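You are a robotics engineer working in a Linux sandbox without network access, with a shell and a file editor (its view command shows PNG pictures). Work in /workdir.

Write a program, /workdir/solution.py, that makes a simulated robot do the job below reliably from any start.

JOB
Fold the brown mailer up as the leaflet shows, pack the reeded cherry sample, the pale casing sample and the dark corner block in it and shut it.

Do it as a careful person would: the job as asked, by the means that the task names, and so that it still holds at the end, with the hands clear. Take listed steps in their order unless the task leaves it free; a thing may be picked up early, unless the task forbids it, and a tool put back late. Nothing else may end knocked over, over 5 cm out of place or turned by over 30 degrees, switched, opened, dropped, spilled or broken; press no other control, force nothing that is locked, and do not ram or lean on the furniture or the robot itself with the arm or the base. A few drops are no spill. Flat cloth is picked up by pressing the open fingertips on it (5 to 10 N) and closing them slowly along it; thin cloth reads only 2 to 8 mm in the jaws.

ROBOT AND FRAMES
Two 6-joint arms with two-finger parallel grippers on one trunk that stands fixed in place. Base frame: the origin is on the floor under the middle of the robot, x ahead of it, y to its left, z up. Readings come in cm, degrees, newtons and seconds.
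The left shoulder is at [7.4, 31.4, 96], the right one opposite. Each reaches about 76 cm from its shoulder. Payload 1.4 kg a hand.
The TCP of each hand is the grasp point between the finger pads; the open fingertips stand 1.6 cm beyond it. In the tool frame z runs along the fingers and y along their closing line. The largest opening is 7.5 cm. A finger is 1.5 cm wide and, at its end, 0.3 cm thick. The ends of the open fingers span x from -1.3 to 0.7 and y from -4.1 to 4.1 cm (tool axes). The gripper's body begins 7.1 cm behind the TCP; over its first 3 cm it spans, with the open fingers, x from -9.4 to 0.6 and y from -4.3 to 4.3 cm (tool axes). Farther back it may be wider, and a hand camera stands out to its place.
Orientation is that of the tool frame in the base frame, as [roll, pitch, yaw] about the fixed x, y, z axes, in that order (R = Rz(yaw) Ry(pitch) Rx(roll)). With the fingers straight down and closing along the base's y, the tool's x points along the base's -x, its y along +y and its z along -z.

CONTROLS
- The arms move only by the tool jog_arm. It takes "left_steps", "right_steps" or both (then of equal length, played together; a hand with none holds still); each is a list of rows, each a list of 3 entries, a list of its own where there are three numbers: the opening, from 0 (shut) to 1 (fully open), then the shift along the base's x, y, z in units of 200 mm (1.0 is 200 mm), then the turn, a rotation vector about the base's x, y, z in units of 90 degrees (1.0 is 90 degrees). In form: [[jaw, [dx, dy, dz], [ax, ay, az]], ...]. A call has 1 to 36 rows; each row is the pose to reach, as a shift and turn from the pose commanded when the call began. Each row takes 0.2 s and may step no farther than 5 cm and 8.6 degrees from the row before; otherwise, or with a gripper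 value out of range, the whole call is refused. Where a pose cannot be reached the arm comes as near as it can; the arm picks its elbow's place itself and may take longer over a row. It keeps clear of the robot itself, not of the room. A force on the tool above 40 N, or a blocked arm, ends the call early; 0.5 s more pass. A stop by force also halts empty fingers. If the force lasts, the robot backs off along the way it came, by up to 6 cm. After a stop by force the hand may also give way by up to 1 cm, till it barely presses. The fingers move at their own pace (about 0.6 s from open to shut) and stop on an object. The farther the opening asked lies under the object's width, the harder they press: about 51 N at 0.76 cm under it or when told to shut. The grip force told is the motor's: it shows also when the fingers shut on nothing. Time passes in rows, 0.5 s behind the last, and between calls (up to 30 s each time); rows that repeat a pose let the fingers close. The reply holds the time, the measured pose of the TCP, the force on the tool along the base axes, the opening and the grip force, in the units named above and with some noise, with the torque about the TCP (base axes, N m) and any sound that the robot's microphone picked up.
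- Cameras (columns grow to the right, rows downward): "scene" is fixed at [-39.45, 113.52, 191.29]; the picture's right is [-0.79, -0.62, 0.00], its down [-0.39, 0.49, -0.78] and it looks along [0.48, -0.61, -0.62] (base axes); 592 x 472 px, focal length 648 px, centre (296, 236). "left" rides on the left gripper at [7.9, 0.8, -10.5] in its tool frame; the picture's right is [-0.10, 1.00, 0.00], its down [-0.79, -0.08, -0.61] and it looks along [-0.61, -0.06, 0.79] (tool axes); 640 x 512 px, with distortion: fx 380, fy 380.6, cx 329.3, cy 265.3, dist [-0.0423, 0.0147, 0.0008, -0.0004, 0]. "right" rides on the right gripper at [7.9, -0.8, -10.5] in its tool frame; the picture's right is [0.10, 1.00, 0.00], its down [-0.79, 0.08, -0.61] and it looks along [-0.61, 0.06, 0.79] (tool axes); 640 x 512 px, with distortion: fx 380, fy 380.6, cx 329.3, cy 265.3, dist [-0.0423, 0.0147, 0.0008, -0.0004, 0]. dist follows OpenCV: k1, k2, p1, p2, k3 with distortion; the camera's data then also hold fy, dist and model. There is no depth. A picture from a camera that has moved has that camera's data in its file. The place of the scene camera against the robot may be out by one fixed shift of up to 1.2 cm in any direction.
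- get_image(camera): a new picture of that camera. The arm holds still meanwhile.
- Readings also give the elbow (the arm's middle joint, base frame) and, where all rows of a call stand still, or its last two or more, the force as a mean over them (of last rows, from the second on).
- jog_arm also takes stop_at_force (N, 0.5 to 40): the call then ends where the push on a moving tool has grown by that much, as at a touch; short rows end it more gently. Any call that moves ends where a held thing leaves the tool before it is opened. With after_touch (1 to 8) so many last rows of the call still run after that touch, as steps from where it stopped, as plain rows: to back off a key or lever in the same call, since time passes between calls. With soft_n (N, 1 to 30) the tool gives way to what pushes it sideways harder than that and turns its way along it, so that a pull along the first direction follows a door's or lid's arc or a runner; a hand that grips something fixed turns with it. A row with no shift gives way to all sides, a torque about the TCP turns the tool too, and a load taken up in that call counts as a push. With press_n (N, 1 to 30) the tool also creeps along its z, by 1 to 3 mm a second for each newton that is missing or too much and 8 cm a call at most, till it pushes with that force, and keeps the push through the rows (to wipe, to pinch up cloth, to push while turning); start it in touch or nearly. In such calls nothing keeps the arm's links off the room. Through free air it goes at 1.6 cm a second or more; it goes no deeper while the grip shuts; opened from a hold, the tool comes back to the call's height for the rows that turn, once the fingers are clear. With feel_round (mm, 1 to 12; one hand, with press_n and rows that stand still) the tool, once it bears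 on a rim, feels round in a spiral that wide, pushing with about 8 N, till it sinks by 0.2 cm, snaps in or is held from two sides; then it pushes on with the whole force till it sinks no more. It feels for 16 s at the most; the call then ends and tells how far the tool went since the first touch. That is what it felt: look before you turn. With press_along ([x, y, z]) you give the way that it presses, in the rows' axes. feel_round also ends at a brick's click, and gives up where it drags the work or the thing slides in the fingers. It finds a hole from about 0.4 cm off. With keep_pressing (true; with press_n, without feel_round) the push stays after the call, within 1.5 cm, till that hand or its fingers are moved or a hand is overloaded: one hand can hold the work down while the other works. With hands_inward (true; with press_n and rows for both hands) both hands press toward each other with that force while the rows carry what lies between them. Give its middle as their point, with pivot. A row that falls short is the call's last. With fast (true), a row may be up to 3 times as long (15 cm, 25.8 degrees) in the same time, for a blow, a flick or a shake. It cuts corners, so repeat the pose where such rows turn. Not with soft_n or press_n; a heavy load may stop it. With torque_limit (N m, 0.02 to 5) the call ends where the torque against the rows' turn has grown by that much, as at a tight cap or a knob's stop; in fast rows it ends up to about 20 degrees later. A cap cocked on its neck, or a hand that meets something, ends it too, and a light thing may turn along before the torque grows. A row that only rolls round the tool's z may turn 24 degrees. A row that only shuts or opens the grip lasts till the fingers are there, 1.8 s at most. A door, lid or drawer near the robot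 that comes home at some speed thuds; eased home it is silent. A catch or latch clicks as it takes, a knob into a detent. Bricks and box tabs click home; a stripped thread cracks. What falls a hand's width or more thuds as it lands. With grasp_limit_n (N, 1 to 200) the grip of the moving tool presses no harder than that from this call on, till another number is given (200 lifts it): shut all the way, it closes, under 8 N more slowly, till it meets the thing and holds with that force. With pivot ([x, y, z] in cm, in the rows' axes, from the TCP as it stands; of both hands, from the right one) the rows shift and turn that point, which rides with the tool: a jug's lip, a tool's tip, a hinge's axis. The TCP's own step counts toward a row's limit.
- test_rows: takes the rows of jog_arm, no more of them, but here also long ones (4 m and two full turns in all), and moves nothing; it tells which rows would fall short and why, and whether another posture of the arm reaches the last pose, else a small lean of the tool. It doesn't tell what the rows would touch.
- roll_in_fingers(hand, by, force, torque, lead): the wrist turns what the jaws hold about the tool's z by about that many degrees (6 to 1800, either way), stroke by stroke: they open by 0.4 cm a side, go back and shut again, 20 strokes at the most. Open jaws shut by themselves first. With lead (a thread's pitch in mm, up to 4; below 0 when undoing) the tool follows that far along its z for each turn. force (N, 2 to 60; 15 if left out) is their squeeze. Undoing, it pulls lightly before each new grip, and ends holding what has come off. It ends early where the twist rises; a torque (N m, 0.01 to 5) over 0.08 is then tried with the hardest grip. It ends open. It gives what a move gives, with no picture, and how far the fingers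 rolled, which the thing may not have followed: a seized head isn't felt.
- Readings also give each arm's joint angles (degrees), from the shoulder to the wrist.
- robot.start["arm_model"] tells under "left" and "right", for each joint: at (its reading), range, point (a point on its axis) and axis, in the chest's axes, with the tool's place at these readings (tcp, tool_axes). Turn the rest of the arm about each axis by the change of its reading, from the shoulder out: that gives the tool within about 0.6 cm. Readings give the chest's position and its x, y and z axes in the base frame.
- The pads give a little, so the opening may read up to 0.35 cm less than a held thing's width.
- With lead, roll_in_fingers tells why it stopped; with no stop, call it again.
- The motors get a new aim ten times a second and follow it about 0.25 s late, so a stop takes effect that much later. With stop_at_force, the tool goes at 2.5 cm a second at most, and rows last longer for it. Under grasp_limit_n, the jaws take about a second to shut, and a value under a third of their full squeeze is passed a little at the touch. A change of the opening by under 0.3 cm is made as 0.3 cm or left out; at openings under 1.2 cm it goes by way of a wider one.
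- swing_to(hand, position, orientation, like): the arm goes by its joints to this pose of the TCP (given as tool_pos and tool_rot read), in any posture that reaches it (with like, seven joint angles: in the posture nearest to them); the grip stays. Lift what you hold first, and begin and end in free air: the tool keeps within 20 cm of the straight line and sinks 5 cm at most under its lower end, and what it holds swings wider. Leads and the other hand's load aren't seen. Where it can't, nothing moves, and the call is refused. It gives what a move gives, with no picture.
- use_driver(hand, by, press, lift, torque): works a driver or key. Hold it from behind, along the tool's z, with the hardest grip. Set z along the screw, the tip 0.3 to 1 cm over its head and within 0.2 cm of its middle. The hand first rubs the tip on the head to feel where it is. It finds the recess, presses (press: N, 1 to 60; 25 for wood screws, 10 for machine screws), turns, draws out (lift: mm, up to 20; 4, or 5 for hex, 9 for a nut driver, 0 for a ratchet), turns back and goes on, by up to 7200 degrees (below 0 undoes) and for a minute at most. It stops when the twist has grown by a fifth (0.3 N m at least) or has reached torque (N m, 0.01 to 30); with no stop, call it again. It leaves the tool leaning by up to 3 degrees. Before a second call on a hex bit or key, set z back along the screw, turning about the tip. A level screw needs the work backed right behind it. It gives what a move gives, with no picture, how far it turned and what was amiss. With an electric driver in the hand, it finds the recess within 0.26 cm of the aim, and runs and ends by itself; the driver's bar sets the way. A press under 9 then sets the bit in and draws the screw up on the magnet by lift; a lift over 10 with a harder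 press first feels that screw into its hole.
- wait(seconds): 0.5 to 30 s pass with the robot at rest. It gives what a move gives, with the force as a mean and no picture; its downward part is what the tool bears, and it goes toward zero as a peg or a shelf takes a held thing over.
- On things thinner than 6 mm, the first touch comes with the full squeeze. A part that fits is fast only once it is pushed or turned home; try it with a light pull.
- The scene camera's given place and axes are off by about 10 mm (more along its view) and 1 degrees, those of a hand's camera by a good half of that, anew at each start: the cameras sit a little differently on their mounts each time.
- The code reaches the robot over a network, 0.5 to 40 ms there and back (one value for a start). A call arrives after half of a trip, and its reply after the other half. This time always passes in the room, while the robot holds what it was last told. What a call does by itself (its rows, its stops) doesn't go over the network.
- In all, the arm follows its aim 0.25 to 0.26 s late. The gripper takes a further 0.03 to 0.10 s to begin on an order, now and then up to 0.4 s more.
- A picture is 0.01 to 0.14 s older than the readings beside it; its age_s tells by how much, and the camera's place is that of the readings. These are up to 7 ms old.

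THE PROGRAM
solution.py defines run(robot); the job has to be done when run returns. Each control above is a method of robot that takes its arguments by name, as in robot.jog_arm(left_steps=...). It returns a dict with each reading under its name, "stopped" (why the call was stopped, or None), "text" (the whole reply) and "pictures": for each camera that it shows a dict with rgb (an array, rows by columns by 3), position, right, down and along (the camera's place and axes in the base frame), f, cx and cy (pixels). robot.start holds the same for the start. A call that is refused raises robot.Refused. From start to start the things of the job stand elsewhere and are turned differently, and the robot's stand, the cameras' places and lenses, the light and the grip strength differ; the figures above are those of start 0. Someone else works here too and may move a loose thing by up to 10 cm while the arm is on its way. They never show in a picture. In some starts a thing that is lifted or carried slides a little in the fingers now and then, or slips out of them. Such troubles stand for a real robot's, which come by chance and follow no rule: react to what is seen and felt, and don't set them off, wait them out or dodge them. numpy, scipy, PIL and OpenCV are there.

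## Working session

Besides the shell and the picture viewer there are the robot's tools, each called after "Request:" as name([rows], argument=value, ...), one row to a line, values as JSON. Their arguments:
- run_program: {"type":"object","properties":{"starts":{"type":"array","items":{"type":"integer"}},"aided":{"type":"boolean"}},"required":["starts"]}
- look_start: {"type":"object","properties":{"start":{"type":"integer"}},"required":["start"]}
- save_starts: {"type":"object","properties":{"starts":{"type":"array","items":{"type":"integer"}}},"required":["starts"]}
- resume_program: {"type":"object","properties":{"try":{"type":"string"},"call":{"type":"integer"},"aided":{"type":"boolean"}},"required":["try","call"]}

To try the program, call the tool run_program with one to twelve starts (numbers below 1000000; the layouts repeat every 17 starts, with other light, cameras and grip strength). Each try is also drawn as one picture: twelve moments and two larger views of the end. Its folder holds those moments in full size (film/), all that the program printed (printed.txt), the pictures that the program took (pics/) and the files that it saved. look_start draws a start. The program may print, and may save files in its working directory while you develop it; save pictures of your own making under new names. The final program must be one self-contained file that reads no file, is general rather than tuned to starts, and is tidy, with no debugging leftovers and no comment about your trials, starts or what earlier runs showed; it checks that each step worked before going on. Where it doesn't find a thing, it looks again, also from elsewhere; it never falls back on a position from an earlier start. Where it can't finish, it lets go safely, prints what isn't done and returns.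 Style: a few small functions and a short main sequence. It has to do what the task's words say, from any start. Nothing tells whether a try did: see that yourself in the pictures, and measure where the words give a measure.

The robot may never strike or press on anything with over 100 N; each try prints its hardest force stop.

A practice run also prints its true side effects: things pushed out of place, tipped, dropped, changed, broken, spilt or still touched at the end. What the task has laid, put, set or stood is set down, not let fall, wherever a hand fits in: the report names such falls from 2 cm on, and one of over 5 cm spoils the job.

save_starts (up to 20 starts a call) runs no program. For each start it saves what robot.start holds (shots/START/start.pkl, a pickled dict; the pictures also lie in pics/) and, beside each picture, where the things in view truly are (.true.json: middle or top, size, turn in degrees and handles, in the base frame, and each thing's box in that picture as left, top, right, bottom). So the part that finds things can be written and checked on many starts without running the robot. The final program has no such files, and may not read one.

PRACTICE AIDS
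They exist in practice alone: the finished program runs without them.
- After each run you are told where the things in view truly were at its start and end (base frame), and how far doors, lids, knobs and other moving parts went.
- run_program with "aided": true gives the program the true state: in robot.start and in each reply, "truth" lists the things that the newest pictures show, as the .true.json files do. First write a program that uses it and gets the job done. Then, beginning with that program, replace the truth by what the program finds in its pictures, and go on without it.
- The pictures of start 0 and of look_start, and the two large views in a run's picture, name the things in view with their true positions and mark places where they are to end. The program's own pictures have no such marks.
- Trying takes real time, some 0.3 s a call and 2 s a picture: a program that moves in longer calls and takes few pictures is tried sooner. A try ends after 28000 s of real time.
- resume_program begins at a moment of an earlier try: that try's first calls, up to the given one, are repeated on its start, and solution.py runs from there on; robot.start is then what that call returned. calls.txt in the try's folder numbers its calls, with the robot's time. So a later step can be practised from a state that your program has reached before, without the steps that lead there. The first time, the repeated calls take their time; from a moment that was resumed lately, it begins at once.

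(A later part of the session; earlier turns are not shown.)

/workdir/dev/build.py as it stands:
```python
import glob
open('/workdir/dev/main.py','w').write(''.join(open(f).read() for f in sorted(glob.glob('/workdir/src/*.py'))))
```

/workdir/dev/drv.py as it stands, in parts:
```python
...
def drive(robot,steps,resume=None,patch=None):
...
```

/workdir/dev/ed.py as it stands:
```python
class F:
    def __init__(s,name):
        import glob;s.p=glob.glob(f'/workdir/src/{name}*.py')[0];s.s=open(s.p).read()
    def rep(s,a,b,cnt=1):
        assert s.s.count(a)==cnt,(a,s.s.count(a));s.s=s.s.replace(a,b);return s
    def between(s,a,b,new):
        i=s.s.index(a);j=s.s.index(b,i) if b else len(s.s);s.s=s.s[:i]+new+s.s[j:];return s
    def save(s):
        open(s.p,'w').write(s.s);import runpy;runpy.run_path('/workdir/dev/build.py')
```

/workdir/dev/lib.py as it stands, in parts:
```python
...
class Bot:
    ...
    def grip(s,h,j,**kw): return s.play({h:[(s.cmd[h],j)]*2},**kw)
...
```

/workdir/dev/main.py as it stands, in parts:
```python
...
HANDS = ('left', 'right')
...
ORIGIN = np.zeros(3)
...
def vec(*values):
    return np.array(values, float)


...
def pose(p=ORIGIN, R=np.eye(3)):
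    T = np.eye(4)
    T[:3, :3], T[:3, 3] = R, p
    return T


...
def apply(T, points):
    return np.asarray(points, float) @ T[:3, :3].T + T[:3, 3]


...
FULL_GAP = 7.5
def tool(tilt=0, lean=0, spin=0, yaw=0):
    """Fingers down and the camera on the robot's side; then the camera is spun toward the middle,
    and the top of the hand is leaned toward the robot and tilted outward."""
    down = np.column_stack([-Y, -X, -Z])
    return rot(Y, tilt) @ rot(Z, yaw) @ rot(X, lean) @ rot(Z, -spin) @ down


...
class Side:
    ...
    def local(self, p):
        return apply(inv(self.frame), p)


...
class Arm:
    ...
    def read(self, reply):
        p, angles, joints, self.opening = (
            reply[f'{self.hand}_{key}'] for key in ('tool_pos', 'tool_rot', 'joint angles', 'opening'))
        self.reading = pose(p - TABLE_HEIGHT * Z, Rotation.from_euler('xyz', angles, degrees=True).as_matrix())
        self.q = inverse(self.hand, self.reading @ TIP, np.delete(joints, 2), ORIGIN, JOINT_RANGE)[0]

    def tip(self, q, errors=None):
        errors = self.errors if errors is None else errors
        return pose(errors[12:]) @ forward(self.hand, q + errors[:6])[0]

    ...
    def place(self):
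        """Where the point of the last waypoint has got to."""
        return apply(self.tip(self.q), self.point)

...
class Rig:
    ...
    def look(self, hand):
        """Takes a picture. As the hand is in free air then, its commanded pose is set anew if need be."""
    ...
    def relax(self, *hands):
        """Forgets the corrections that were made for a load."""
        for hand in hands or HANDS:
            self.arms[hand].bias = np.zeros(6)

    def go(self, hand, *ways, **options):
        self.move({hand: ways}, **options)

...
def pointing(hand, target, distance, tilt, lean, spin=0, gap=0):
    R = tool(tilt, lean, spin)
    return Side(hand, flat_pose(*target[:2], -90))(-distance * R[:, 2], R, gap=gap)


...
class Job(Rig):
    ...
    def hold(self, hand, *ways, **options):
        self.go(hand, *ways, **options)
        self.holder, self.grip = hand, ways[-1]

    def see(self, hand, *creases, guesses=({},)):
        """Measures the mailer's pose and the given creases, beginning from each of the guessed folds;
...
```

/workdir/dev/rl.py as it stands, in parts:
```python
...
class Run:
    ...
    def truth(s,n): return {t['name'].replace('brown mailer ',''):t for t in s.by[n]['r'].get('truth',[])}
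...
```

```bash
cd /workdir && cat dev/liftstat.py dev/tl.py; python dev/tl.py 113:41 right 139 175 2>&1 | cut -c1-220
```

```text
from rl import *
import re
for key in sys.argv[1:]:
    R=Run(key);txt=open(R.d+'/log.txt').read();out=[]
    for n,ok in re.findall(r'#(\d+) t\d+ done lift_edge (\w+)',txt):
        m=max(k for k in R.files if k<=int(n));t=R.truth(m);F=[x for x in R.fits if x[0]==m]
        b=t.get('brown mailer');b0=R.truth(m-2).get('brown mailer')
        out.append(f"{m} {ok[0]} t{b0['tilt'] if b0 else '?'}>{b['tilt'] if b else '?'} "+'/'.join('%.2f(%.0f,%.0f)'%(x[4][1],x[4][0].folds['back'],x[4][0].folds['front']) for x in F))
    print(key,' | '.join(out))
"""tl.py RUN:START hand lo hi : per call tip in side frame, miss, force and true crease angles"""
from rl import *
R=Run(sys.argv[1]);h=sys.argv[2];start=pickle.load(open('/workdir/shots/16/start.pkl','rb'));a=Arm(h,start);S=Side(h,STATION)
keys=sys.argv[5].split(',') if len(sys.argv)>5 else None
for e in R.log:
    r=e['r']
    if int(sys.argv[3])<=e['n']<=int(sys.argv[4]) and h+'_tool_pos' in r:
        G,pt,push,a.errors=e['goal'][h];a.read(r);T=a.tip(a.q);d=difference(G@pose(pt),T@pose(pt));t=R.truth(e['n']);b=t.get('brown mailer');F=S.frame[:3,:3]
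        A={''.join(w[0] for w in k.split()):v['now'] for k,v in sorted(t.items()) if 'now' in v}
        print(e['n'],e['name'][:4] if e['name']!='jog_arm' else len(e['kw'].get(h+'_steps',[])),S.local(apply(T,pt)),'e',d[0]@F,'F',np.round(r[h+'_force']@F).astype(int),'o%.1f'%r[h+'_opening'],(f"{S.local(b['centre'])[:2]} {b['yaw']:.0f} t{b['tilt']}" if b else ''),' '.join(f'{k}={v:.0f}' for k,v in A.items() if (k in keys if keys else abs(v)>2)),(r.get('stopped') or '')[:30],r.get('heard') or '')
139 8 [23.3 -4.8 17.1] e [ 0.2 -0.1 -0.2] F [ 1 -4 -2] o7.5 [ 9.  -3.1] 0 t0   
141 0 [23.3 -4.8 17.1] e [ 0.2 -0.1 -0.2] F [ 0 -4  0] o7.5 [ 9.  -3.1] 0 t0   
142 0 [23.3 -4.8 17.1] e [ 0.2 -0.1 -0.2] F [ 0 -3  0] o7.5 [ 9.  -3.1] 0 t0   
144 17 [22.5 -1.9  0.9] e [ 0.1  0.  -0.1] F [0 1 2] o6.8 [ 9.  -3.1] 0 t0   
145 5 [22.5 -1.9  0. ] e [ 0.1 -0.   0.4] F [ 0 -1  8] o6.8 [ 9.  -3.1] 0 t0   
146 9 [21.3 -1.9  0.1] e [-0.1 -0.   0.4] F [10 -2  4] o6.8 [ 9.  -3.1] 0 t0   
147 8 [21.4 -1.9  0.6] e [-0.  -0.  -0.1] F [ 8 -1 -2] o6.8 [ 9.  -3.1] 0 t1   
148 12 [20.1 -2.3  3.7] e [-1.  -0.4  0.5] F [ 2  2 -2] o6.8 [ 9. -3.] 0 t0   
150 5 [22.4 -1.8  6.1] e [-0.   0.1  0.1] F [ 0 -1 -3] o6.8 [ 9. -3.] 0 t0   
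151 8 [22.3 -1.8  0.9] e [-0.1  0.  -0.1] F [0 1 1] o6.8 [ 9. -3.] 0 t0   
152 5 [22.5 -1.9  0. ] e [ 0.  -0.   0.4] F [ 0 -2  7] o6.8 [ 9. -3.] 0 t0   
153 9 [21.3 -1.9  0.1] e [-0.1 -0.   0.4] F [ 9 -2  3] o6.8 [ 9. -3.] 0 t0   
154 8 [21.3 -1.9  0.6] e [-0.1  0.  -0.1] F [ 7  0 -1] o6.8 [ 9. -3.] 0 t1   
155 11 [21.2 -2.1  3.2] e [ 0.  -0.2  0. ] F [ 0  0 -1] o6.8 [ 8.4 -3.1] 0 t3  stopped in row 11 (right hand) 
156 0 [21.1 -2.1  3.2] e [-0. -0. -0.] F [0 0 0] o6.8 [ 8.2 -3.1] 0 t3   
157 22 [ 37.8 -15.3  23. ] e [-0.2 -0.3  0. ] F [ 1  1 -1] o0.0 [ 7.9 -3.2] -1 t0   
158 8 [23.2 -5.1 17.1] e [ 0.1 -0.3 -0.2] F [ 1 -6 -2] o7.5 [ 7.9 -3.2] -1 t0   
159 swin [23.  -4.9 17.2] e [-0.1 -0.  -0.2] F [ 0 -3 -1] o7.5 [ 7.9 -3.2] -1 t0   
161 0 [23.  -4.9 17.2] e [-0.1  0.  -0.2] F [ 1 -2 -2] o7.5 [ 7.9 -3.2] -1 t0   
162 0 [23.  -4.8 17.2] e [-0.1  0.  -0.2] F [ 1 -3  0] o7.5 [ 7.9 -3.2] -1 t0   
164 17 [21.5 -2.3  0.9] e [ 0.1 -0.2 -0.1] F [2 0 3] o6.9 [ 7.9 -3.2] -1 t0   
165 5 [21.5 -2.6  0. ] e [ 0.2 -0.4  0.4] F [ 3 -2  7] o6.9 [ 7.9 -3.2] -1 t0   
166 9 [20.2 -2.3  0.2] e [-0.2 -0.1  0.4] F [10 -4  3] o6.9 [ 7.9 -3.2] -1 t0   
167 8 [20.2 -2.2  0.7] e [-0.1 -0.1  0. ] F [ 7  0 -2] o6.9 [ 7.8 -3.1] -1 t2   
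168 12 [20.1 -2.2  3. ] e [ 0.  -0.1 -0.2] F [ 0 -2  0] o6.9 [ 7.3 -3.1] 0 t0  stopped in row 11 (right hand) 
169 0 [20.1 -2.2  3.1] e [-0.  0.  0.] F [ 0 -1  0] o6.9 [ 7.3 -3.1] 0 t0   
170 21 [ 37.9 -15.1  22.9] e [-0.1 -0.1 -0.1] F [ 1  2 -1] o0.0 [ 7.3 -3.1] 0 t0   
171 8 [22.1 -5.  17.1] e [ 0.1 -0.1 -0.2] F [ 1 -4 -2] o7.5 [ 7.3 -3.1] 0 t0   
172 swin [22.  -4.9 17.2] e [-0.1  0.  -0.1] F [ 0 -3  0] o7.5 [ 7.3 -3.1] 0 t0   
174 0 [21.9 -4.9 17.2] e [-0.1  0.  -0.1] F [-1 -4 -1] o7.5 [ 7.3 -3.1] 0 t0   
175 0 [22.  -4.8 17.2] e [-0.1  0.1 -0.1] F [ 0 -1 -1] o7.5 [ 7.3 -3.1] 0 t0   
```

```bash
cd /workdir && cat dev/rl.py | head -40; cat > dev/liftlog.py <<'EOF'
from rl import *
for key in sys.argv[1].split(','):
    R=Run(key);lo,hi=int(sys.argv[2]),int(sys.argv[3])
    for e in R.log:
        r=e['r']
        if lo<=e['n']<=hi and 'right_tool_pos' in r:
            t=R.truth(e['n']);b=t.get('brown mailer',{})
            g=lambda k:t.get(k,{}).get('now')
            print(e['n'],len(e['kw'].get('right_steps',[])),len(e['kw'].get('left_steps',[])),'R',np.round(r['right_tool_pos'],1),np.round(r['right_force']).astype(int),'q',np.round(np.delete(r['right_joint angles'],2)).astype(int),'L',np.round(r.get('left_tool_pos',0),1),np.round(r.get('left_force',0)).astype(int),'bw',g('back wall'),'fw',g('front wall'),b.get('centre'),b.get('tilt'),(r.get('stopped') or '')[:200])
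EOF
python dev/liftlog.py 113:41 144 157; python - <<'EOF'
import sys; sys.path.insert(0,'/workdir/dev')
from rl import *
R=Run('113:41')
for e in R.log:
    if e['n'] in (155,156): print(e['r']['text'][:1500]); print()
EOF
```

```text
"""offline access to a run made with drv.py"""
import sys,glob,pickle,json,os;sys.path.insert(0,'/workdir/dev')
from main import *
np.set_printoptions(precision=1,suppress=True,linewidth=250)
def folder(r):
    r=str(r).split(':');return sorted(glob.glob('/workdir/runs/%03d_%s'%(int(r[0]),'start'+r[1] if len(r)>1 else '*')))[0]
class Run:
    def __init__(s,r):
        s.d=folder(r);s.log,s.fits=pickle.load(open(s.d+'/log.pkl','rb'));s.by={e['n']:e for e in s.log}
        ns=[e['n'] for e in s.log if e['name']=='get_image'];fs=sorted(glob.glob(s.d+'/pics/*.png'),key=lambda f:int(os.path.basename(f).split('_')[0]))
        s.files=dict(zip(ns,fs[len(fs)-len(ns):]))
    def picture(s,n):
        e=s.by[n];d=dict(e['data'],rgb=cv2.imread(s.files[n])[...,::-1]) ;return Picture(d,e['T'])
    def truth(s,n): return {t['name'].replace('brown mailer ',''):t for t in s.by[n]['r'].get('truth',[])}
def tile(ims,cols,sc):
    T=[]
    for name,im in ims:
        k=min(640/im.shape[1],512/im.shape[0],1);im=cv2.resize(im,None,fx=k,fy=k,interpolation=cv2.INTER_AREA) if k<1 else im
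        c=np.zeros((512,640,3),np.uint8);c[:im.shape[0],:im.shape[1]]=im;c=cv2.resize(c,None,fx=sc,fy=sc,interpolation=cv2.INTER_AREA if sc<1 else cv2.INTER_CUBIC)
        cv2.putText(c,str(name),(4,16),0,.55,(0,255,255),2);T.append(c)
    while len(T)%cols: T.append(T[0]*0)
    cv2.imwrite('/workdir/tmp/m.png',np.vstack([np.hstack(T[i:i+cols]) for i in range(0,len(T),cols)]))
def overlay(p,im,m,col=(255,0,255)):
    im=im.copy()
    for x,y in p.pixels(p.silhouette(m)[1]): cv2.circle(im,(int(round(x)),int(round(y))),1,col,-1)
    return im
if __name__=='__main__':  # rl.py COLS SCALE RUN:START items [RUN:START items]...   item: n, lo-hi, fN; suffix o = overlay of last fit
    ims=[]
    for a in sys.argv[3:]:
        if ':' in a: R=Run(a);continue
        if a[0]=='f': ims+=[(a,cv2.imread(f)) for f in glob.glob(R.d+'/film/%02d_*.png'%int(a[1:]))];continue
        o=a.endswith('o');lo,hi=(list(map(int,a.rstrip('o').split('-')))*2)[:2]
        for n,f in R.files.items():
            if lo<=n<=hi:
                im=cv2.imread(f);F=[x for x in R.fits if x[0]==n]
                if o and F: p=R.picture(n);p.T=F[-1][1];im=overlay(p,im,max(F,key=lambda x:x[4][1])[4][0])
                ims.append((f'{os.path.basename(R.d)[-7:]} {n}',im))
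    tile(ims,int(sys.argv[1]),float(sys.argv[2]));print(len(ims))
144 17 0 R [ 38.6 -23.1  76.7] [1 0 2] q [  4  34 112  38  90  85] L [40.2  0.5 74.5] [-2  2 18] bw -0.0 fw 0.0 [39.9, -9.0, 74.1] 0 
145 5 0 R [ 38.5 -23.1  75.8] [-1  0  8] q [  4  36 113  37  90  85] L [40.2  0.5 74.4] [-1  3 17] bw -0.0 fw 0.0 [39.9, -9.0, 74.1] 0 
146 9 0 R [ 38.5 -21.9  75.9] [ -2 -10   4] q [  6  36 112  37  89  87] L [40.2  0.5 74.4] [-2  4 18] bw -0.0 fw -0.0 [39.9, -9.0, 74.2] 0 
147 8 0 R [ 38.5 -22.   76.4] [-1 -8 -2] q [  6  35 112  38  89  87] L [40.2  0.5 74.4] [-2  3 17] bw 1.2 fw 0.2 [39.9, -9.0, 74.3] 1 
148 12 0 R [ 37.4 -20.   77.8] [ 2 -2 -2] q [ -3  27 147 -15  61 106] L [40.2  0.5 74.4] [-2  2 17] bw 0.0 fw 1.0 [40.0, -9.0, 74.2] 0 
150 5 0 R [ 38.3 -23.3  80.8] [-1  0 -3] q [ -2  20 128  22  77  80] L [40.2  0.5 74.4] [-2  3 17] bw 0.0 fw 1.0 [40.0, -9.0, 74.2] 0 
151 8 0 R [ 38.5 -22.6  76.7] [1 0 1] q [  5  34 114  37  89  91] L [40.2  0.5 74.4] [-2  2 17] bw 0.0 fw 1.0 [40.0, -9.0, 74.2] 0 
152 5 0 R [ 38.4 -22.8  75.8] [-2  0  7] q [  5  35 114  36  90  90] L [40.2  0.5 74.4] [-2  2 16] bw 0.0 fw 1.0 [40.0, -9.0, 74.2] 0 
153 9 0 R [ 38.4 -21.7  75.9] [-2 -9  3] q [  6  35 114  36  88  92] L [40.2  0.5 74.4] [-1  2 16] bw -0.0 fw 0.4 [40.0, -9.0, 74.1] 0 
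154 8 0 R [ 38.4 -21.7  76.4] [ 0 -7 -1] q [  6  34 114  37  89  92] L [40.2  0.5 74.4] [-1  2 18] bw 1.4 fw 0.4 [40.0, -9.0, 74.3] 1 
155 11 0 R [ 37.8 -21.7  77.1] [ 0  0 -1] q [ -7  29 143 -11  60  91] L [40.2  0.3 75.1] [ 1 -1  0] bw 2.0 fw 1.7 [39.9, -8.4, 74.7] 3 stopped in row 11 (right hand): the force on the tool passed its limit at 40 N (the readings are from after the stop); the commanded pose is now the measured one
156 0 26 R [ 37.7 -21.7  77.1] [0 0 0] q [ -7  29 143 -10  60  90] L [ 33.1  29.1 101.5] [ 1 -1 -1] bw 2.0 fw 1.6 [39.9, -8.2, 74.5] 3 
157 22 0 R [ 28.  -37.1  98.6] [ 1 -1 -1] q [-16   0 103  77  90 -14] L [ 33.1  29.1 101.5] [ 2 -1 -1] bw -0.0 fw 1.2 [39.8, -7.9, 74.2] 0 
t: 235.7
left_tool_pos: [40.19, 0.27, 75.1]
left_tool_rot: [-125.2, 0.6, 178.8]
left_force: [1.2, -1.1, -0.2]
left_moment: [-0.07, -0.05, -0.02]
left_opening: 0.0
left_grip_force: 41.2
left_joint angles: [22.7, 54.2, 0.0, 102.7, -4.8, 40.7, 34.3]
left_elbow: [27.61, 20.99, 111.49]
right_tool_pos: [37.76, -21.68, 77.1]
right_tool_rot: [159.1, -28.8, 92.7]
right_force: [-0.4, 0.4, -1.3]
right_moment: [0.01, -0.03, -0.03]
right_opening: 6.79
right_grip_force: 0.1
right_joint angles: [-7.1, 29.3, 0.0, 142.8, -10.7, 59.7, 90.7]
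right_elbow: [20.82, -31.8, 119.0]
right joints allow a turn about the tool's z of: [20.0, -220.0]
chest position: [-0.02, 0.01, 96.01]
chest axes: [[1.0, 0.0, 0.0], [0.0, 1.0, 0.0], [0.0, 0.0, 1.0]]
stops so far: 1, the hardest at 40 N
stopped in row 11 (right hand): the force on the tool passed its limit at 40 N (the readings are from after the stop); the commanded pose is now the measured one

t: 241.4
left_tool_pos: [33.09, 29.07, 101.48]
left_tool_rot: [-156.7, 0.9, 174.5]
left_force: [1.2, -1.0, -0.9]
left_moment: [-0.01, 0.0, -0.01]
left_opening: 0.31
left_grip_force: 0.0
left_joint angles: [-9.3, 12.9, 0.0, 85.3, 87.3, 67.3, -16.1]
left_elbow: [13.8, 31.29, 121.7]
left hand out of reach, approached as far as the arm can: row 23 (row 23: joint 4 at its end (1 is at the shoulder); short by 0.5 cm and 1.0 degrees)
right_tool_pos: [37.73, -21.66, 77.1]
right_tool_rot: [159.1, -28.8, 92.9]
right_force: [0.1, 0.0, 0.3]
right_moment: [0.03, 0.01, -0.02]
right_opening: 6.79
right_grip_force: 0.0
right_joint angles: [-7.1, 29.2, 0.0, 142.8, -10.5, 59.7, 90.5]
right_elbow: [20.82, -31.8, 119.0]
left joints allow a turn about the tool's z of: [100.0, -140.0]
chest position: [-0.02, 0.01, 96.01]
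chest axes: [[1.0, 0.0, 0.0], [0.0, 1.0, 0.0], [0.0, 0.0, 1.0]]
stops so far: 1, the hardest at 40 N
```

```bash
cd /workdir && cat > dev/liftexp.py <<'EOF'
from drv import *
def attempt(job,skew=7,split=False,s1=.5,t1=7,s2=.5,t2=7,tilt=29,lean=21,z=3.2,f=7):
    side, arm, gap, half = job.side('right'), job.arms['right'], 6.75, 3.5
    def at(out, z, tilt=0, lean=-5, yaw=skew, inward=0, down=0):
        return side([11.95 + out, half - 2, z], tool(tilt, lean, 90, yaw), vec(-inward, 0, -down), gap, vec(.54, half, 0))
    def arc(z, *slant, inward=f):
        return at(np.sqrt(17.6 ** 2 - z * z) - 17.6, z, *slant, inward=inward)
    def state():
        T=job.robot.truth;H=arm.tip(arm.q);r=job.robot.last
        return f"[A{apply(H,[.54,half,0])[2]:.1f} B{apply(H,[.54,-half,0])[2]:.1f} C{apply(H,[-9.4,-4.3,-8.7])[2]:.1f} F{np.round(r['right_force']).astype(int)} M{np.round(r['right_moment'],1)} bw{T['back wall']['now']} fw{T['front wall']['now']}]"
    job.relax('right')
    job.go('right', at(4, 10), at(2.5, 5), at(1, 1))
    job.go('right', at(1, -.4, down=.5), step=.3)
    floor = side.local(arm.place())[2] - .25
    job.go('right', *[at(0, floor, inward=force, down=.5) for force in (4, 8, 8)], step=.2)
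    job.go('right', at(0, floor, inward=7, down=.5), at(0, .7, inward=7), step=.15)
    s=''
    try:
        if split:
            for w in (arc(1.5), arc(2.24, 12, 12), arc(2.7,21,17,6), arc(z, tilt, lean, 5),arc(z, tilt, lean, -2), arc(z, tilt, lean, -8, inward=2.8)):
                job.go('right',w,step=s1,turn=t1);s+='\n  '+state()
        elif (s1,t1)==(s2,t2):
            job.go('right', arc(1.5), arc(2.24, 12, 12), arc(z, tilt, lean, 5), arc(z, tilt, lean, -8, inward=2.8), step=s1, turn=t1);s+=state()
        else:
            job.go('right', arc(1.5), arc(2.24, 12, 12), step=s1, turn=t1)
            job.go('right', arc(z, tilt, lean, 5), arc(z, tilt, lean, -8, inward=2.8), step=s2, turn=t2);s+=state()
    except Hitch as e:
        s+=' HITCH '+str(e)[:20]+state()
        job.go('right', at(4, 4, 29, 21, -8), at(3, 8, 10, 10));job.go('left',job.grip._replace(push=ORIGIN,T=pose(2*Z)@job.grip.T));job.look('left');holding(job);return s
    job.go('right', at(4, 4, 29, 21, -8), at(3, 5, 10, 10))
    return s
def holding(job):
    def h(out, z, down=0, tilt=55): return job.side('left')([out, 0, z], tool(tilt), -down * Z)
    job.relax();job.go('right', pointing('right', job.mailer.T[:3, 3] - 9 * Y, 18, 15, 5, gap=FULL_GAP)); job.see('right')
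    job.go('left', h(12, 8), h(8.5, 1.2)); job.hold('left', h(8.5, .1, 2), h(8.5, .1, 14), step=.4)
    job.see('right')
def series(V):
    def f(job):
        holding(job)
        for v in V:
            try: print(v,attempt(job,**v))
            except Hitch as e: print(v,e);return
    return [('exp',f)]
EOF
cat > solution.py <<'EOF'
import sys; sys.path.insert(0,'/workdir/dev')
from liftexp import *
slow=dict(s1=.3,t1=4,s2=.3,t2=4)
V=[dict(skew=12),dict(split=True),dict(split=True),slow,slow,slow,dict(s2=.3,t2=4),dict(s2=.3,t2=4),dict(),dict(tilt=25),dict(tilt=25),dict(lean=18),dict(lean=18)]
def run(robot): drive(robot,series(V),resume='113_start41/make_room')
EOF
```

```text
(no output)
```

Request:
resume_program(try="113_start41", call=138, aided=true)

```text
start 41: the program ran to its end; ended at 401 s after 101 calls; force stops 1, the hardest at 40 N; side effects: sample box is still touched; sample box back is still touched; picture: runs/114_start41/film.png
truly, at the start (base frame, cm): brown mailer middle [33.4, -26.9, 74.1], turned 76.0 degrees; reeded cherry sample middle [41.4, 9.1, 74.9], turned 55.0 degrees; brown mailer inside top [33.0, -26.8, 74.3], turned 76.0 degrees; pale casing sample middle [40.8, 23.7, 74.9], turned -86.0 degrees; dark corner block middle [49.0, -46.8, 74.9], turned -77.0 degrees; brown mailer back wall middle [24.9, -24.8, 74.1], turned to -0.0 degrees (shut 90.0, open 0.0); brown mailer left back ear middle [22.1, -36.5, 74.1], turned to 0.0 degrees (shut 90.0, open 0.0); brown mailer left outer wall middle [30.3, -39.5, 74.1], turned to -0.0 degrees (shut 90.0, open 0.0); brown mailer lid middle [16.5, -22.7, 74.1], turned to -0.0 degrees (shut 90.0, open 0.0); brown mailer front wall middle [41.9, -29.0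, 74.1], turned to 0.0 degrees (shut 90.0, open 0.0); brown mailer left lid wing middle [13.8, -33.4, 74.1], turned to 0.0 degrees (shut 90.0, open 0.0); brown mailer left wall top middle [29.4, -42.9, 74.1], turned to 0.0 degrees (shut 90.0, open 0.0); brown mailer right back ear middle [27.9, -13.2, 74.1], turned to 0.0 degrees (shut 90.0, open 0.0); brown mailer right outer wall middle [36.6, -14.3, 74.1], turned to -0.0 degrees (shut 90.0, open 0.0); brown mailer left front ear middle [38.9, -40.6, 74.1], turned to -0.0 degrees (shut 90.0, open 0.0); brown mailer left inner wall middle [28.6, -46.2, 74.1], turned to 0.0 degrees (shut 90.0, open 0.0)
truly, at the end (base frame, cm): brown mailer middle [39.8, -5.3, 74.1], turned 1.0 degrees; brown mailer inside top [39.8, -4.9, 74.3], turned 1.0 degrees; dark corner block middle [50.5, -50.2, 74.9], turned -99.0 degrees; brown mailer back wall middle [39.8, 3.6, 74.2], turned to 0.0 degrees (shut 90.0, open 0.0); brown mailer lid middle [39.7, 12.2, 74.2], turned to -0.0 degrees (shut 90.0, open 0.0); brown mailer right back ear middle [51.8, 3.5, 74.2], turned to 0.3 degrees (shut 90.0, open 0.0); brown mailer front wall middle [39.9, -14.0, 74.2], turned to 0.6 degrees (shut 90.0, open 0.0); brown mailer left back ear middle [27.8, 3.3, 74.2], turned to 0.1 degrees (shut 90.0, open 0.0); brown mailer right outer wall middle [52.8, -5.1, 74.2], turned to 0.0 degrees (shut 90.0, open 0.0); brown mailer right lid wing middle [50.7, 12.3, 74.2], turned to 0.1 degrees (shut 90.0, open 0.0); brown mailer left outer wall middle [26.8, -5.4, 74.2], turned to 0.0 degrees (shut 90.0, open 0.0); brown mailer left front ear middle [27.9, -14.0, 74.2], turned to -0.0 degrees (shut 90.0, open 0.0); brown mailer left lid wing middle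 [28.7, 12.1, 74.2], turned to 0.1 degrees (shut 90.0, open 0.0); brown mailer right wall top middle [56.3, -5.1, 74.2], turned to -0.0 degrees (shut 90.0, open 0.0); brown mailer left wall top middle [23.4, -5.4, 74.2], turned to -0.1 degrees (shut 90.0, open 0.0); brown mailer right front ear middle [51.9, -13.8, 74.2], turned to 0.0 degrees (shut 90.0, open 0.0)
truly, parts that move: brown mailer back wall turns from 90 (shut) to 0 (open) degrees: -0 at the start, -0.1 to 8.3 on the way, 0 at the end; brown mailer left back ear turns from 90 (shut) to 0 (open) degrees: 0 at the start, 0 to 0.1 on the way, 0.1 at the end; brown mailer left outer wall turns from 90 (shut) to 0 (open) degrees: -0 at the start, -0 to 0.5 on the way, 0 at the end; brown mailer lid turns from 90 (shut) to 0 (open) degrees: -0 at the start, -0 to 1.1 on the way, -0 at the end; brown mailer front wall turns from 90 (shut) to 0 (open) degrees: 0 at the start, 0 to 2.8 on the way, 0.6 at the end; brown mailer left lid wing turns from 90 (shut) to 0 (open) degrees: 0 at the start, 0 to 0.2 on the way, 0.1 at the end; brown mailer left wall top turns from 90 (shut) to 0 (open) degrees: 0 at the start, -0.2 to 0 on the way, -0.1 at the end; brown mailer right back ear turns from 90 (shut) to 0 (open) degrees: 0 at the start, -0.1 to 0.3 on the way, 0.3 at the end
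{'skew': 12} [A3.7 B1.9 C3.8 F[ 2 -1 -2] M[ 0.  -0.   0.1] bw0.1 fw1.0]
{'split': True} 
  [A1.4 B2.1 C10.7 F[ 0 -7 -2] M[-0.1 -0.1 -0.2] bw3.8 fw1.0]
  [A2.2 B0.7 C6.8 F[ 2 -7  0] M[-0.2  0.1 -0.3] bw6.3 fw2.2]
  [A2.9 B0.7 C4.6 F[ 0 -6  1] M[-0.1  0.  -0.2] bw8.3 fw2.8] HITCH stopped in row 2 (ri[A3.1 B0.8 C3.5 F[1 0 0] M[-0. -0. -0.] bw1.2 fw1.5]
{'split': True} 
  [A2.4 B2.8 C10.3 F[ 1  0 -2] M[ 0. -0.  0.] bw-0.0 fw0.9]
  [A3.4 B1.7 C6.4 F[ 4  0 -2] M[-0.1  0.  -0. ] bw-0.0 fw0.9]
  [A3.6 B1.4 C4.2 F[ 0 -1  0] M[-0.  0. -0.] bw-0.0 fw0.9]
  [A4.0 B1.6 C2.5 F[-2  1  3] M[-0.   0.1 -0.1] bw-0.0 fw0.9]
  [A4.2 B2.2 C3.2 F[ 2 -1 -3] M[0.  0.  0.1] bw-0.0 fw0.9]
  [A3.6 B1.9 C3.8 F[ 2 -2 -3] M[0.  0.  0.1] bw-0.0 fw0.9]
{'s1': 0.3, 't1': 4, 's2': 0.3, 't2': 4} [A3.7 B2.0 C3.9 F[ 1 -1 -5] M[ 0.1 -0.1  0.1] bw-0.0 fw0.9]
{'s1': 0.3, 't1': 4, 's2': 0.3, 't2': 4} [A3.6 B1.9 C3.8 F[ 3 -2 -3] M[0.1 0.  0.1] bw0.0 fw0.9]
{'s1': 0.3, 't1': 4, 's2': 0.3, 't2': 4} [A3.7 B1.9 C3.9 F[ 1 -1 -1] M[ 0.  -0.   0.1] bw0.0 fw0.8]
{'s2': 0.3, 't2': 4} [A3.6 B1.9 C3.8 F[ 1 -1 -3] M[ 0.  -0.1  0.1] bw0.0 fw0.8]
{'s2': 0.3, 't2': 4} [A3.7 B2.0 C3.8 F[ 2 -1 -2] M[ 0.  -0.1  0. ] bw0.0 fw0.8]
{} [A3.6 B1.9 C3.8 F[ 2 -2 -4] M[0.  0.  0.1] bw0.0 fw0.8]
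{'tilt': 25} [A3.7 B1.8 C4.6 F[ 2 -1 -2] M[ 0. -0.  0.] bw0.0 fw0.8]
{'tilt': 25} [A3.8 B1.9 C4.6 F[ 4 -2 -2] M[-0.  -0.   0.1] bw0.0 fw0.8]
{'lean': 18} [A3.6 B2.2 C4.2 F[-1 -1 -2] M[ 0.1 -0.1  0.1] bw0.0 fw0.6]
{'lean': 18} [A3.7 B2.3 C4.3 F[ 1 -1 -1] M[0.  0.  0.1] bw0.0 fw0.6]
exp 239; real 298 sim 401
```

```bash
cd /workdir && python - <<'EOF' | cut -c1-170 | sed -n '1,62p'
import sys; sys.path.insert(0,'/workdir/dev')
from rl import *
R=Run('114:41')
for e in R.log:
    r=e['r']
    if 'right_tool_pos' in r and 148<e['n']<200:
        t=R.truth(e['n']);b=t.get('brown mailer',{});g=lambda k:t.get(k,{}).get('now')
        print(e['n'],e['name'][:3],len(e['kw'].get('right_steps',[])),len(e['kw'].get('left_steps',[])),'R',np.round(r['right_tool_pos'],1),np.round(r['right_force']).astype(int),'L',np.round(r.get('left_tool_pos',0),1),np.round(r.get('left_force',0)).astype(int),g('back wall'),g('front wall'),b.get('centre'),(r.get('stopped') or '')[:20])
EOF
```

```text
149 jog 7 0 R [ 38.2 -25.4  79.8] [-2 -2  0] L [40.   0.4 74.5] [-3  2 17] 0.1 1.0 [40.0, -9.0, 74.2] 
150 jog 8 0 R [ 38.5 -22.6  76.7] [ 0 -1  3] L [40.   0.4 74.5] [-2  2 17] 0.1 1.0 [40.0, -9.0, 74.2] 
151 jog 5 0 R [ 38.4 -22.8  75.8] [-2  1  6] L [40.   0.4 74.5] [-2  2 17] 0.1 1.0 [40.0, -9.0, 74.2] 
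152 jog 9 0 R [ 38.4 -21.7  75.9] [-1 -9  4] L [40.   0.4 74.5] [-2  2 17] 0.0 0.7 [40.0, -9.0, 74.2] 
153 jog 8 0 R [ 38.4 -21.7  76.4] [ 0 -7 -3] L [40.   0.4 74.5] [-2  3 17] 1.4 0.7 [40.0, -9.0, 74.3] 
154 jog 2 0 R [ 38.4 -21.7  77.2] [ 0 -7 -2] L [40.   0.4 74.5] [-2  2 17] 3.8 1.0 [40.0, -9.0, 74.5] 
155 jog 4 0 R [ 38.  -21.8  76.8] [ 2 -7  0] L [40.   0.4 74.5] [-2  3 17] 6.3 2.2 [40.0, -8.9, 74.8] 
156 jog 2 0 R [ 37.8 -21.7  77. ] [ 0 -6  1] L [40.   0.4 74.5] [-3  2 17] 8.3 2.8 [40.0, -8.9, 75.0] 
157 jog 2 0 R [ 37.8 -21.8  77.1] [1 0 0] L [40.   0.2 75.1] [1 0 0] 1.2 1.5 [40.0, -8.4, 74.5] stopped in row 2 (ri
158 jog 7 0 R [ 37.8 -25.   82.9] [ 0  0 -2] L [40.2  0.3 74.9] [-1 -1  1] 0.0 1.2 [39.9, -8.4, 74.2] 
159 jog 0 5 R [ 37.8 -25.   82.9] [ 0 -1 -2] L [42.2 -2.5 82. ] [ 0  0 -2] 0.0 1.2 [39.9, -8.4, 74.2] 
161 jog 12 0 R [ 37.9 -22.8  92.7] [-5  0 -1] L [42.2 -2.5 82. ] [ 0  0 -1] 0.0 1.2 [39.9, -8.4, 74.2] 
162 swi 0 0 R [ 38.  -22.8  92.8] [-3  0  0] L [42.2 -2.5 82. ] [-1  1 -1] 0.0 1.2 [39.9, -8.4, 74.2] 
164 jog 0 7 R [ 38.  -22.8  92.8] [-3  0 -2] L [42.4 -2.3 82.2] [-2  2  3] 0.0 1.2 [39.9, -8.4, 74.2] 
165 jog 0 7 R [ 38.  -22.9  92.8] [-3  0 -1] L [40.8  0.7 75.2] [ 1 -1  2] 0.0 1.2 [39.9, -8.4, 74.2] 
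167 jog 18 0 R [ 38.2 -22.3  76.8] [-1 -1  2] L [40.6  0.8 75.1] [0 0 2] 0.0 1.2 [39.9, -8.4, 74.2] 
168 jog 5 0 R [ 38.3 -22.3  75.9] [-2 -1  6] L [40.6  0.8 75.1] [-1  0  1] 0.0 1.2 [39.9, -8.4, 74.2] 
169 jog 9 0 R [ 38.2 -17.8  76.4] [-2 -1  1] L [40.6  0.8 75. ] [ 0 -1  2] -0.0 0.9 [39.8, -5.5, 74.2] 
170 jog 7 0 R [ 38.5 -18.2  77.2] [ 0  0 -2] L [40.6  0.8 75. ] [0 0 1] -0.0 0.9 [39.8, -5.5, 74.2] 
171 jog 2 0 R [ 38.4 -18.1  78.1] [ 1  0 -2] L [40.6  0.8 75. ] [0 0 0] -0.0 0.9 [39.8, -5.5, 74.2] 
172 jog 4 0 R [ 37.5 -18.8  77.8] [ 4  0 -2] L [40.6  0.8 75. ] [0 0 1] -0.0 0.9 [39.8, -5.5, 74.2] 
173 jog 2 0 R [ 36.9 -19.   77.6] [ 0 -1  0] L [40.6  0.8 75. ] [0 0 1] -0.0 0.9 [39.8, -5.5, 74.2] 
174 jog 2 0 R [ 36.5 -19.   77.7] [-2  1  3] L [40.6  0.8 75. ] [ 0 -1  1] -0.0 0.9 [39.8, -5.5, 74.2] 
175 jog 2 0 R [ 36.7 -18.5  78.1] [ 2 -1 -3] L [40.6  0.8 75. ] [0 0 1] -0.0 0.9 [39.8, -5.5, 74.2] 
176 jog 2 0 R [ 37.4 -19.5  77.7] [ 2 -2 -3] L [40.6  0.8 75. ] [0 0 0] -0.0 0.9 [39.8, -5.5, 74.2] 
177 jog 6 0 R [ 38.  -24.6  79.9] [ 0 -1 -3] L [40.6  0.9 75. ] [0 1 2] -0.0 0.9 [39.8, -5.5, 74.2] 
178 jog 8 0 R [ 38.5 -22.3  76.7] [ 0 -2  1] L [40.6  0.9 75. ] [-1  0  0] -0.0 0.9 [39.8, -5.5, 74.2] 
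179 jog 5 0 R [ 38.4 -22.3  75.9] [-1  0  6] L [40.6  0.9 75. ] [0 0 2] -0.0 0.9 [39.8, -5.5, 74.2] 
180 jog 9 0 R [ 38.3 -17.8  76.4] [-2  0  0] L [40.6  0.9 74.9] [ 0 -1  1] -0.0 0.9 [39.8, -5.5, 74.2] 
181 jog 7 0 R [ 38.6 -18.2  77.3] [ 0 -1 -2] L [40.6  0.9 74.9] [-1  0  1] -0.0 0.9 [39.8, -5.5, 74.2] 
182 jog 19 0 R [ 37.4 -19.5  77.8] [ 1 -1 -5] L [40.6  0.9 74.9] [0 1 0] -0.0 0.9 [39.8, -5.5, 74.2] 
183 jog 6 0 R [ 38.1 -24.6  79.8] [-1  0 -2] L [40.6  0.9 74.9] [0 1 1] -0.0 0.9 [39.8, -5.5, 74.2] 
184 jog 8 0 R [ 38.4 -22.3  76.7] [-2 -1  3] L [40.6  0.9 74.9] [0 0 1] -0.0 0.9 [39.8, -5.5, 74.2] 
185 jog 5 0 R [ 38.4 -22.4  75.9] [-1  0  6] L [40.5  0.9 74.9] [0 1 1] -0.0 0.9 [39.8, -5.5, 74.2] 
186 jog 9 0 R [ 38.4 -17.8  76.5] [-2 -1  2] L [40.6  0.9 74.9] [0 0 1] -0.0 0.9 [39.8, -5.5, 74.2] 
187 jog 7 0 R [ 38.6 -18.2  77.3] [ 1  1 -1] L [40.6  0.9 74.9] [0 0 1] -0.0 0.9 [39.8, -5.5, 74.2] 
188 jog 19 0 R [ 37.4 -19.4  77.8] [ 3 -2 -3] L [40.5  0.9 74.9] [0 0 1] 0.0 0.9 [39.8, -5.5, 74.1] 
189 jog 6 0 R [ 38.  -24.7  79.8] [ 0 -1 -3] L [40.5  0.9 74.9] [0 0 2] 0.0 0.9 [39.8, -5.5, 74.1] 
190 jog 8 0 R [ 38.3 -22.2  76.7] [ 1 -2  2] L [40.5  1.  74.9] [-1  0  1] 0.0 0.9 [39.8, -5.5, 74.1] 
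191 jog 5 0 R [ 38.2 -22.3  75.8] [-2 -2  7] L [40.5  1.  74.9] [1 0 2] 0.0 0.9 [39.8, -5.5, 74.1] 
192 jog 9 0 R [ 38.3 -17.8  76.4] [ 0 -2  0] L [40.5  1.  74.9] [0 0 1] 0.0 0.8 [39.9, -5.2, 74.1] 
193 jog 8 0 R [ 38.6 -18.1  77.3] [0 1 0] L [40.5  1.  74.8] [-1  0  1] 0.0 0.8 [39.9, -5.2, 74.1] 
194 jog 19 0 R [ 37.4 -19.4  77.8] [ 1 -1 -1] L [40.5  1.  74.8] [0 0 1] 0.0 0.8 [39.9, -5.2, 74.1] 
195 jog 6 0 R [ 38.  -24.7  79.8] [-1 -1 -2] L [40.5  1.  74.8] [0 0 0] 0.0 0.8 [39.9, -5.2, 74.1] 
196 jog 8 0 R [ 38.4 -22.3  76.8] [ 0 -1  2] L [40.5  1.  74.8] [0 0 0] 0.0 0.8 [39.9, -5.2, 74.1] 
197 jog 5 0 R [ 38.  -22.3  75.9] [-3 -1  7] L [40.5  1.  74.8] [-1  0  1] 0.0 0.8 [39.9, -5.2, 74.1] 
198 jog 9 0 R [ 38.4 -17.7  76.5] [-2 -1  1] L [40.5  1.  74.8] [-1  0  0] 0.0 0.8 [39.9, -5.3, 74.1] 
199 jog 7 0 R [ 38.6 -18.1  77.3] [0 0 0] L [40.5  1.  74.8] [0 1 1] 0.0 0.8 [39.9, -5.3, 74.1] 
```

```bash
cd /workdir && python - <<'EOF'
import sys; sys.path.insert(0,'/workdir/dev')
from rl import *
for key,n in (('113:48',406),('113:42',545),('113:37',542),('113:46',517)):
    R=Run(key)
    for e in R.log:
        r=e['r']
        if n-2<=e['n']<=n+1 and 'right_tool_pos' in r: print(key,e['n'],len(e['kw'].get('right_steps',[])),len(e['kw'].get('left_steps',[])),'R',np.round(r['right_tool_pos'],2).tolist(),'L',np.round(r['left_tool_pos'],2).tolist(),r['left_force'],(r.get('stopped') or '')[:40])
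EOF
cat > tmp/e1.py <<'EOF'
import sys; sys.path.insert(0,'dev')
from ed import F
F('a').rep("""                for hand in hands:
                    self.arms[hand].sent, self.arms[hand].adrift = self.arms[hand].reading, True
""","""                for hand in HANDS if 'force' in stop else hands:
                    self.arms[hand].sent, self.arms[hand].adrift = self.arms[hand].reading, True
""").save()
EOF
python tmp/e1.py
python - <<'EOF'
s=open('/workdir/dev/liftexp.py').read()
i=s.index("        if split:");j=s.index("    except Hitch as e:\n        s+=")
s=s[:i]+"""        P={'base':lambda:[arc(1.5), arc(2.24, 12, 12), arc(3.2, 29, 21, 5), arc(3.2, 29, 21, -8, inward=2.8)],
           'ramp':lambda:[arc(1.5), arc(2.24, 12, 12,inward=5.5), arc(3.2, 29, 21, 5,inward=3.5), arc(3.2, 29, 21, -8, inward=2.8)],
           'early':lambda:[arc(1.5), arc(2.24, 10, 12, 4), arc(2.3, 13, 13, -4,inward=5), arc(3.2, 29, 21, -8, inward=2.8)]}[path]()
        for ws in ([[w] for w in P] if split else [P]):
            job.go('right',*ws,step=s1,turn=t1);s+=('\\n  ' if split else '')+state()
"""+s[j:]
s=s.replace("def attempt(job,skew=7,","def attempt(job,path='base',skew=7,").replace(" F{np.round(r['right_force']).astype(int)} M{np.round(r['right_moment'],1)}","")
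open('/workdir/dev/liftexp.py','w').write(s)
EOF
cat > solution.py <<'EOF'
import sys; sys.path.insert(0,'/workdir/dev')
from liftexp import *
E,Rm=dict(path='early'),dict(path='ramp')
V=[dict(skew=12),dict(E,split=True),E,E,E,E,Rm,Rm,Rm,Rm,{},{},E,E]
def run(robot): drive(robot,series(V),resume='113_start41/make_room')
EOF
```

```text
113:48 404 0 8 R [28.07, -38.54, 98.4] L [56.36, 33.27, 75.89] [-0.9, 0.9, 5.3] 
113:48 405 0 2 R [28.07, -38.54, 98.41] L [56.27, 33.1, 79.43] [2.0, 1.5, -2.2] 
113:48 406 0 12 R [28.09, -38.53, 98.39] L [40.97, 21.05, 80.97] [-2.0, 0.6, -1.2] stopped in row 9 (left hand): the held t
113:48 407 0 4 R [28.1, -38.54, 98.39] L [40.86, 16.82, 86.08] [0.4, 1.1, -2.2] 
113:42 543 5 0 R [41.66, -0.18, 87.6] L [49.74, 5.15, 80.75] [0.0, -0.3, -2.1] 
113:42 544 2 0 R [41.5, -0.2, 87.33] L [49.74, 5.15, 80.76] [0.0, -0.4, -0.9] 
113:42 545 5 0 R [40.48, -0.07, 85.78] L [49.76, 5.18, 80.7] [-0.6, 0.3, -0.4] stopped in row 4 (right hand): the held 
113:42 546 2 0 R [39.71, -0.51, 84.42] L [49.76, 5.19, 80.71] [-0.3, 0.2, -0.3] 
113:37 540 5 0 R [42.39, 0.32, 89.1] L [48.29, 5.51, 79.4] [3.4, 0.0, -1.8] 
113:37 541 2 0 R [42.08, 0.27, 89.0] L [48.28, 5.5, 79.4] [3.7, 0.1, -0.7] 
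113:37 542 5 0 R [40.62, 0.11, 87.9] L [48.3, 5.54, 79.38] [-0.3, 0.8, 0.1] stopped in row 5 (right hand): the held 
113:37 543 1 0 R [40.5, 0.0, 87.73] L [48.3, 5.55, 79.39] [0.7, 0.7, 0.1] 
113:46 515 5 0 R [38.59, 0.69, 86.08] L [49.74, 5.08, 79.97] [4.7, -0.5, -1.0] 
113:46 516 2 0 R [38.69, 0.59, 86.23] L [49.74, 5.08, 79.98] [4.5, -0.3, -0.2] 
113:46 517 2 0 R [38.72, 0.71, 86.44] L [49.78, 5.13, 79.95] [0.4, 0.4, 0.3] stopped in row 2 (right hand): the held 
113:46 518 1 0 R [38.74, 0.56, 86.39] L [49.79, 5.14, 79.97] [0.0, -0.8, -0.6] 
```

Request:
resume_program(try="113_start41", call=138, aided=true)

```text
start 41: the program ran to its end; ended at 389 s after 92 calls; force stops 0; side effects: sample box back is still touched; picture: runs/115_start41/film.png
truly, at the start (base frame, cm): brown mailer middle [33.4, -26.9, 74.1], turned 76.0 degrees; reeded cherry sample middle [41.4, 9.1, 74.9], turned 55.0 degrees; brown mailer inside top [33.0, -26.8, 74.3], turned 76.0 degrees; pale casing sample middle [40.8, 23.7, 74.9], turned -86.0 degrees; dark corner block middle [49.0, -46.8, 74.9], turned -77.0 degrees; brown mailer back wall middle [24.9, -24.8, 74.1], turned to -0.0 degrees (shut 90.0, open 0.0); brown mailer left back ear middle [22.1, -36.5, 74.1], turned to 0.0 degrees (shut 90.0, open 0.0); brown mailer left outer wall middle [30.3, -39.5, 74.1], turned to -0.0 degrees (shut 90.0, open 0.0); brown mailer lid middle [16.5, -22.7, 74.1], turned to -0.0 degrees (shut 90.0, open 0.0); brown mailer front wall middle [41.9, -29.0, 74.1], turned to 0.0 degrees (shut 90.0, open 0.0); brown mailer left lid wing middle [13.8, -33.4, 74.1], turned to 0.0 degrees (shut 90.0, open 0.0); brown mailer left wall top middle [29.4, -42.9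, 74.1], turned to 0.0 degrees (shut 90.0, open 0.0); brown mailer right back ear middle [27.9, -13.2, 74.1], turned to 0.0 degrees (shut 90.0, open 0.0); brown mailer right outer wall middle [36.6, -14.3, 74.1], turned to -0.0 degrees (shut 90.0, open 0.0); brown mailer left front ear middle [38.9, -40.6, 74.1], turned to -0.0 degrees (shut 90.0, open 0.0); brown mailer left inner wall middle [28.6, -46.2, 74.1], turned to 0.0 degrees (shut 90.0, open 0.0)
truly, at the end (base frame, cm): brown mailer middle [40.0, -8.9, 74.2], turned 0.0 degrees; brown mailer inside top [40.0, -8.5, 74.3], turned 0.0 degrees; dark corner block middle [50.5, -50.2, 74.9], turned -99.0 degrees; brown mailer back wall middle [40.0, -0.1, 74.1], turned to 0.1 degrees (shut 90.0, open 0.0); brown mailer lid middle [40.0, 8.5, 74.1], turned to 0.0 degrees (shut 90.0, open 0.0); brown mailer front wall middle [40.0, -17.7, 74.2], turned to 1.1 degrees (shut 90.0, open 0.0); brown mailer right back ear middle [52.0, -0.2, 74.2], turned to 0.3 degrees (shut 90.0, open 0.0); brown mailer left back ear middle [28.0, -0.2, 74.2], turned to 0.1 degrees (shut 90.0, open 0.0); brown mailer right lid wing middle [51.1, 8.6, 74.2], turned to 0.1 degrees (shut 90.0, open 0.0); brown mailer left lid wing middle [29.0, 8.6, 74.2], turned to 0.2 degrees (shut 90.0, open 0.0); brown mailer left front ear middle [28.0, -17.6, 74.2], turned to 0.0 degrees (shut 90.0, open 0.0); brown mailer tuck flap middle [40.0, 16.8, 74.2], turned to -0.0 degrees (shut 90.0, open 0.0); brown mailer right outer wall middle [53.0, -8.9, 74.2], turned to 0.5 degrees (shut 90.0, open 0.0); brown mailer left outer wall middle [27.0, -8.9, 74.2], turned to 0.4 degrees (shut 90.0, open 0.0); brown mailer right front ear middle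 [52.0, -17.6, 74.2], turned to 0.0 degrees (shut 90.0, open 0.0); brown mailer right wall top middle [56.5, -8.9, 74.2], turned to -0.1 degrees (shut 90.0, open 0.0)
truly, parts that move: brown mailer back wall turns from 90 (shut) to 0 (open) degrees: -0 at the start, -0 to 9 on the way, 0.1 at the end; brown mailer left back ear turns from 90 (shut) to 0 (open) degrees: 0 at the start, 0 to 0.1 on the way, 0.1 at the end; brown mailer left outer wall turns from 90 (shut) to 0 (open) degrees: -0 at the start, -0 to 0.9 on the way, 0.4 at the end; brown mailer lid turns from 90 (shut) to 0 (open) degrees: -0 at the start, -0 to 0.1 on the way, 0 at the end; brown mailer front wall turns from 90 (shut) to 0 (open) degrees: 0 at the start, -0.1 to 3.5 on the way, 1.1 at the end; brown mailer left lid wing turns from 90 (shut) to 0 (open) degrees: 0 at the start, 0 to 0.2 on the way, 0.2 at the end; brown mailer left wall top turns from 90 (shut) to 0 (open) degrees: 0 at the start, -0.1 to 0 on the way, -0.1 at the end; brown mailer right back ear turns from 90 (shut) to 0 (open) degrees: 0 at the start, 0 to 0.3 on the way, 0.3 at the end
{'skew': 12} [A3.7 B2.0 C3.8 bw0.0 fw1.0]
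{'path': 'early', 'split': True} 
  [A1.4 B2.0 C10.7 bw3.7 fw1.1]
  [A2.2 B0.7 C7.3 bw6.0 fw2.0]
  [A2.1 B0.6 C6.7 bw5.6 fw2.0]
  [A2.6 B0.8 C4.0 bw5.7 fw2.0]
{'path': 'early'} [A2.7 B0.8 C4.0 bw5.9 fw2.2]
{'path': 'early'} [A2.7 B0.9 C4.0 bw6.0 fw2.0]
{'path': 'early'} [A2.6 B0.8 C4.0 bw5.8 fw2.1]
{'path': 'early'} [A2.6 B0.8 C4.0 bw5.9 fw2.0]
{'path': 'ramp'} [A3.6 B1.9 C3.7 bw-0.0 fw-0.0]
{'path': 'ramp'} [A3.6 B1.9 C3.7 bw0.0 fw-0.0]
{'path': 'ramp'} [A3.7 B2.0 C3.8 bw0.0 fw-0.0]
{'path': 'ramp'} [A3.7 B1.9 C3.8 bw0.0 fw-0.0]
{} [A3.7 B1.9 C3.9 bw0.1 fw1.0]
{} [A2.8 B0.9 C3.7 bw9.0 fw3.5]
{'path': 'early'} [A2.6 B0.8 C4.0 bw5.7 fw1.9]
{'path': 'early'} [A3.5 B1.8 C3.8 bw0.1 fw1.1]
exp 230; real 208 sim 389
```

```bash
cd /workdir && python - <<'EOF'
s=open('/workdir/dev/liftexp.py').read()
s=s.replace("""           'early':""","""           'quick':lambda:[arc(zh,tl,np.degrees((zh-.45)/7),4),arc(zh+.05,tl+2,np.degrees((zh-.4)/7),-4,inward=f-1),arc(3,20,17,-6,inward=4),arc(4,29,21,-8,inward=2.8)],
           'early':""")
s=s.replace("def attempt(job,path='base',","def attempt(job,path='base',flat=True,zh=1.5,tl=4,")
s=s.replace("""    job.go('right', at(4, 10), at(2.5, 5), at(1, 1))
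""","""    if flat: job.go('right', at(-1, 3), at(-1, 1)); job.go('right', at(-1, 0, down=2), at(-1, 1.2), at(1, 1.2), step=.6)
    else: job.go('right', at(4, 10), at(2.5, 5), at(1, 1))
""")
s=s.replace("""    s=''
""","""    s=state()
""")
s=s.replace(""" C{apply(H,[-9.4,-4.3,-8.7])[2]:.1f}""","")
s=s.replace("job.go('right', at(4, 4, 29, 21, -8), at(3, 5, 10, 10))","job.go('right', at(4, 4.5, 29, 21, -8), at(3, 5, 10, 10))")
open('/workdir/dev/liftexp.py','w').write(s)
EOF
cat > solution.py <<'EOF'
import sys; sys.path.insert(0,'/workdir/dev')
from liftexp import *
Q=lambda **k:dict(path='quick',**k)
V=[Q(split=True),Q(),Q(zh=1.1),Q(zh=1.1),Q(zh=1.1,tl=0),Q(zh=1.1,tl=8),Q(zh=1.1,f=9),Q(zh=.9),Q(zh=.9,tl=0),Q(zh=2),Q(flat=False),Q(flat=False),Q(flat=False,zh=1.1),Q(flat=False,zh=1.1)]
def run(robot): drive(robot,series(V),resume='113_start41/make_room')
EOF
```

```text
(no output)
```

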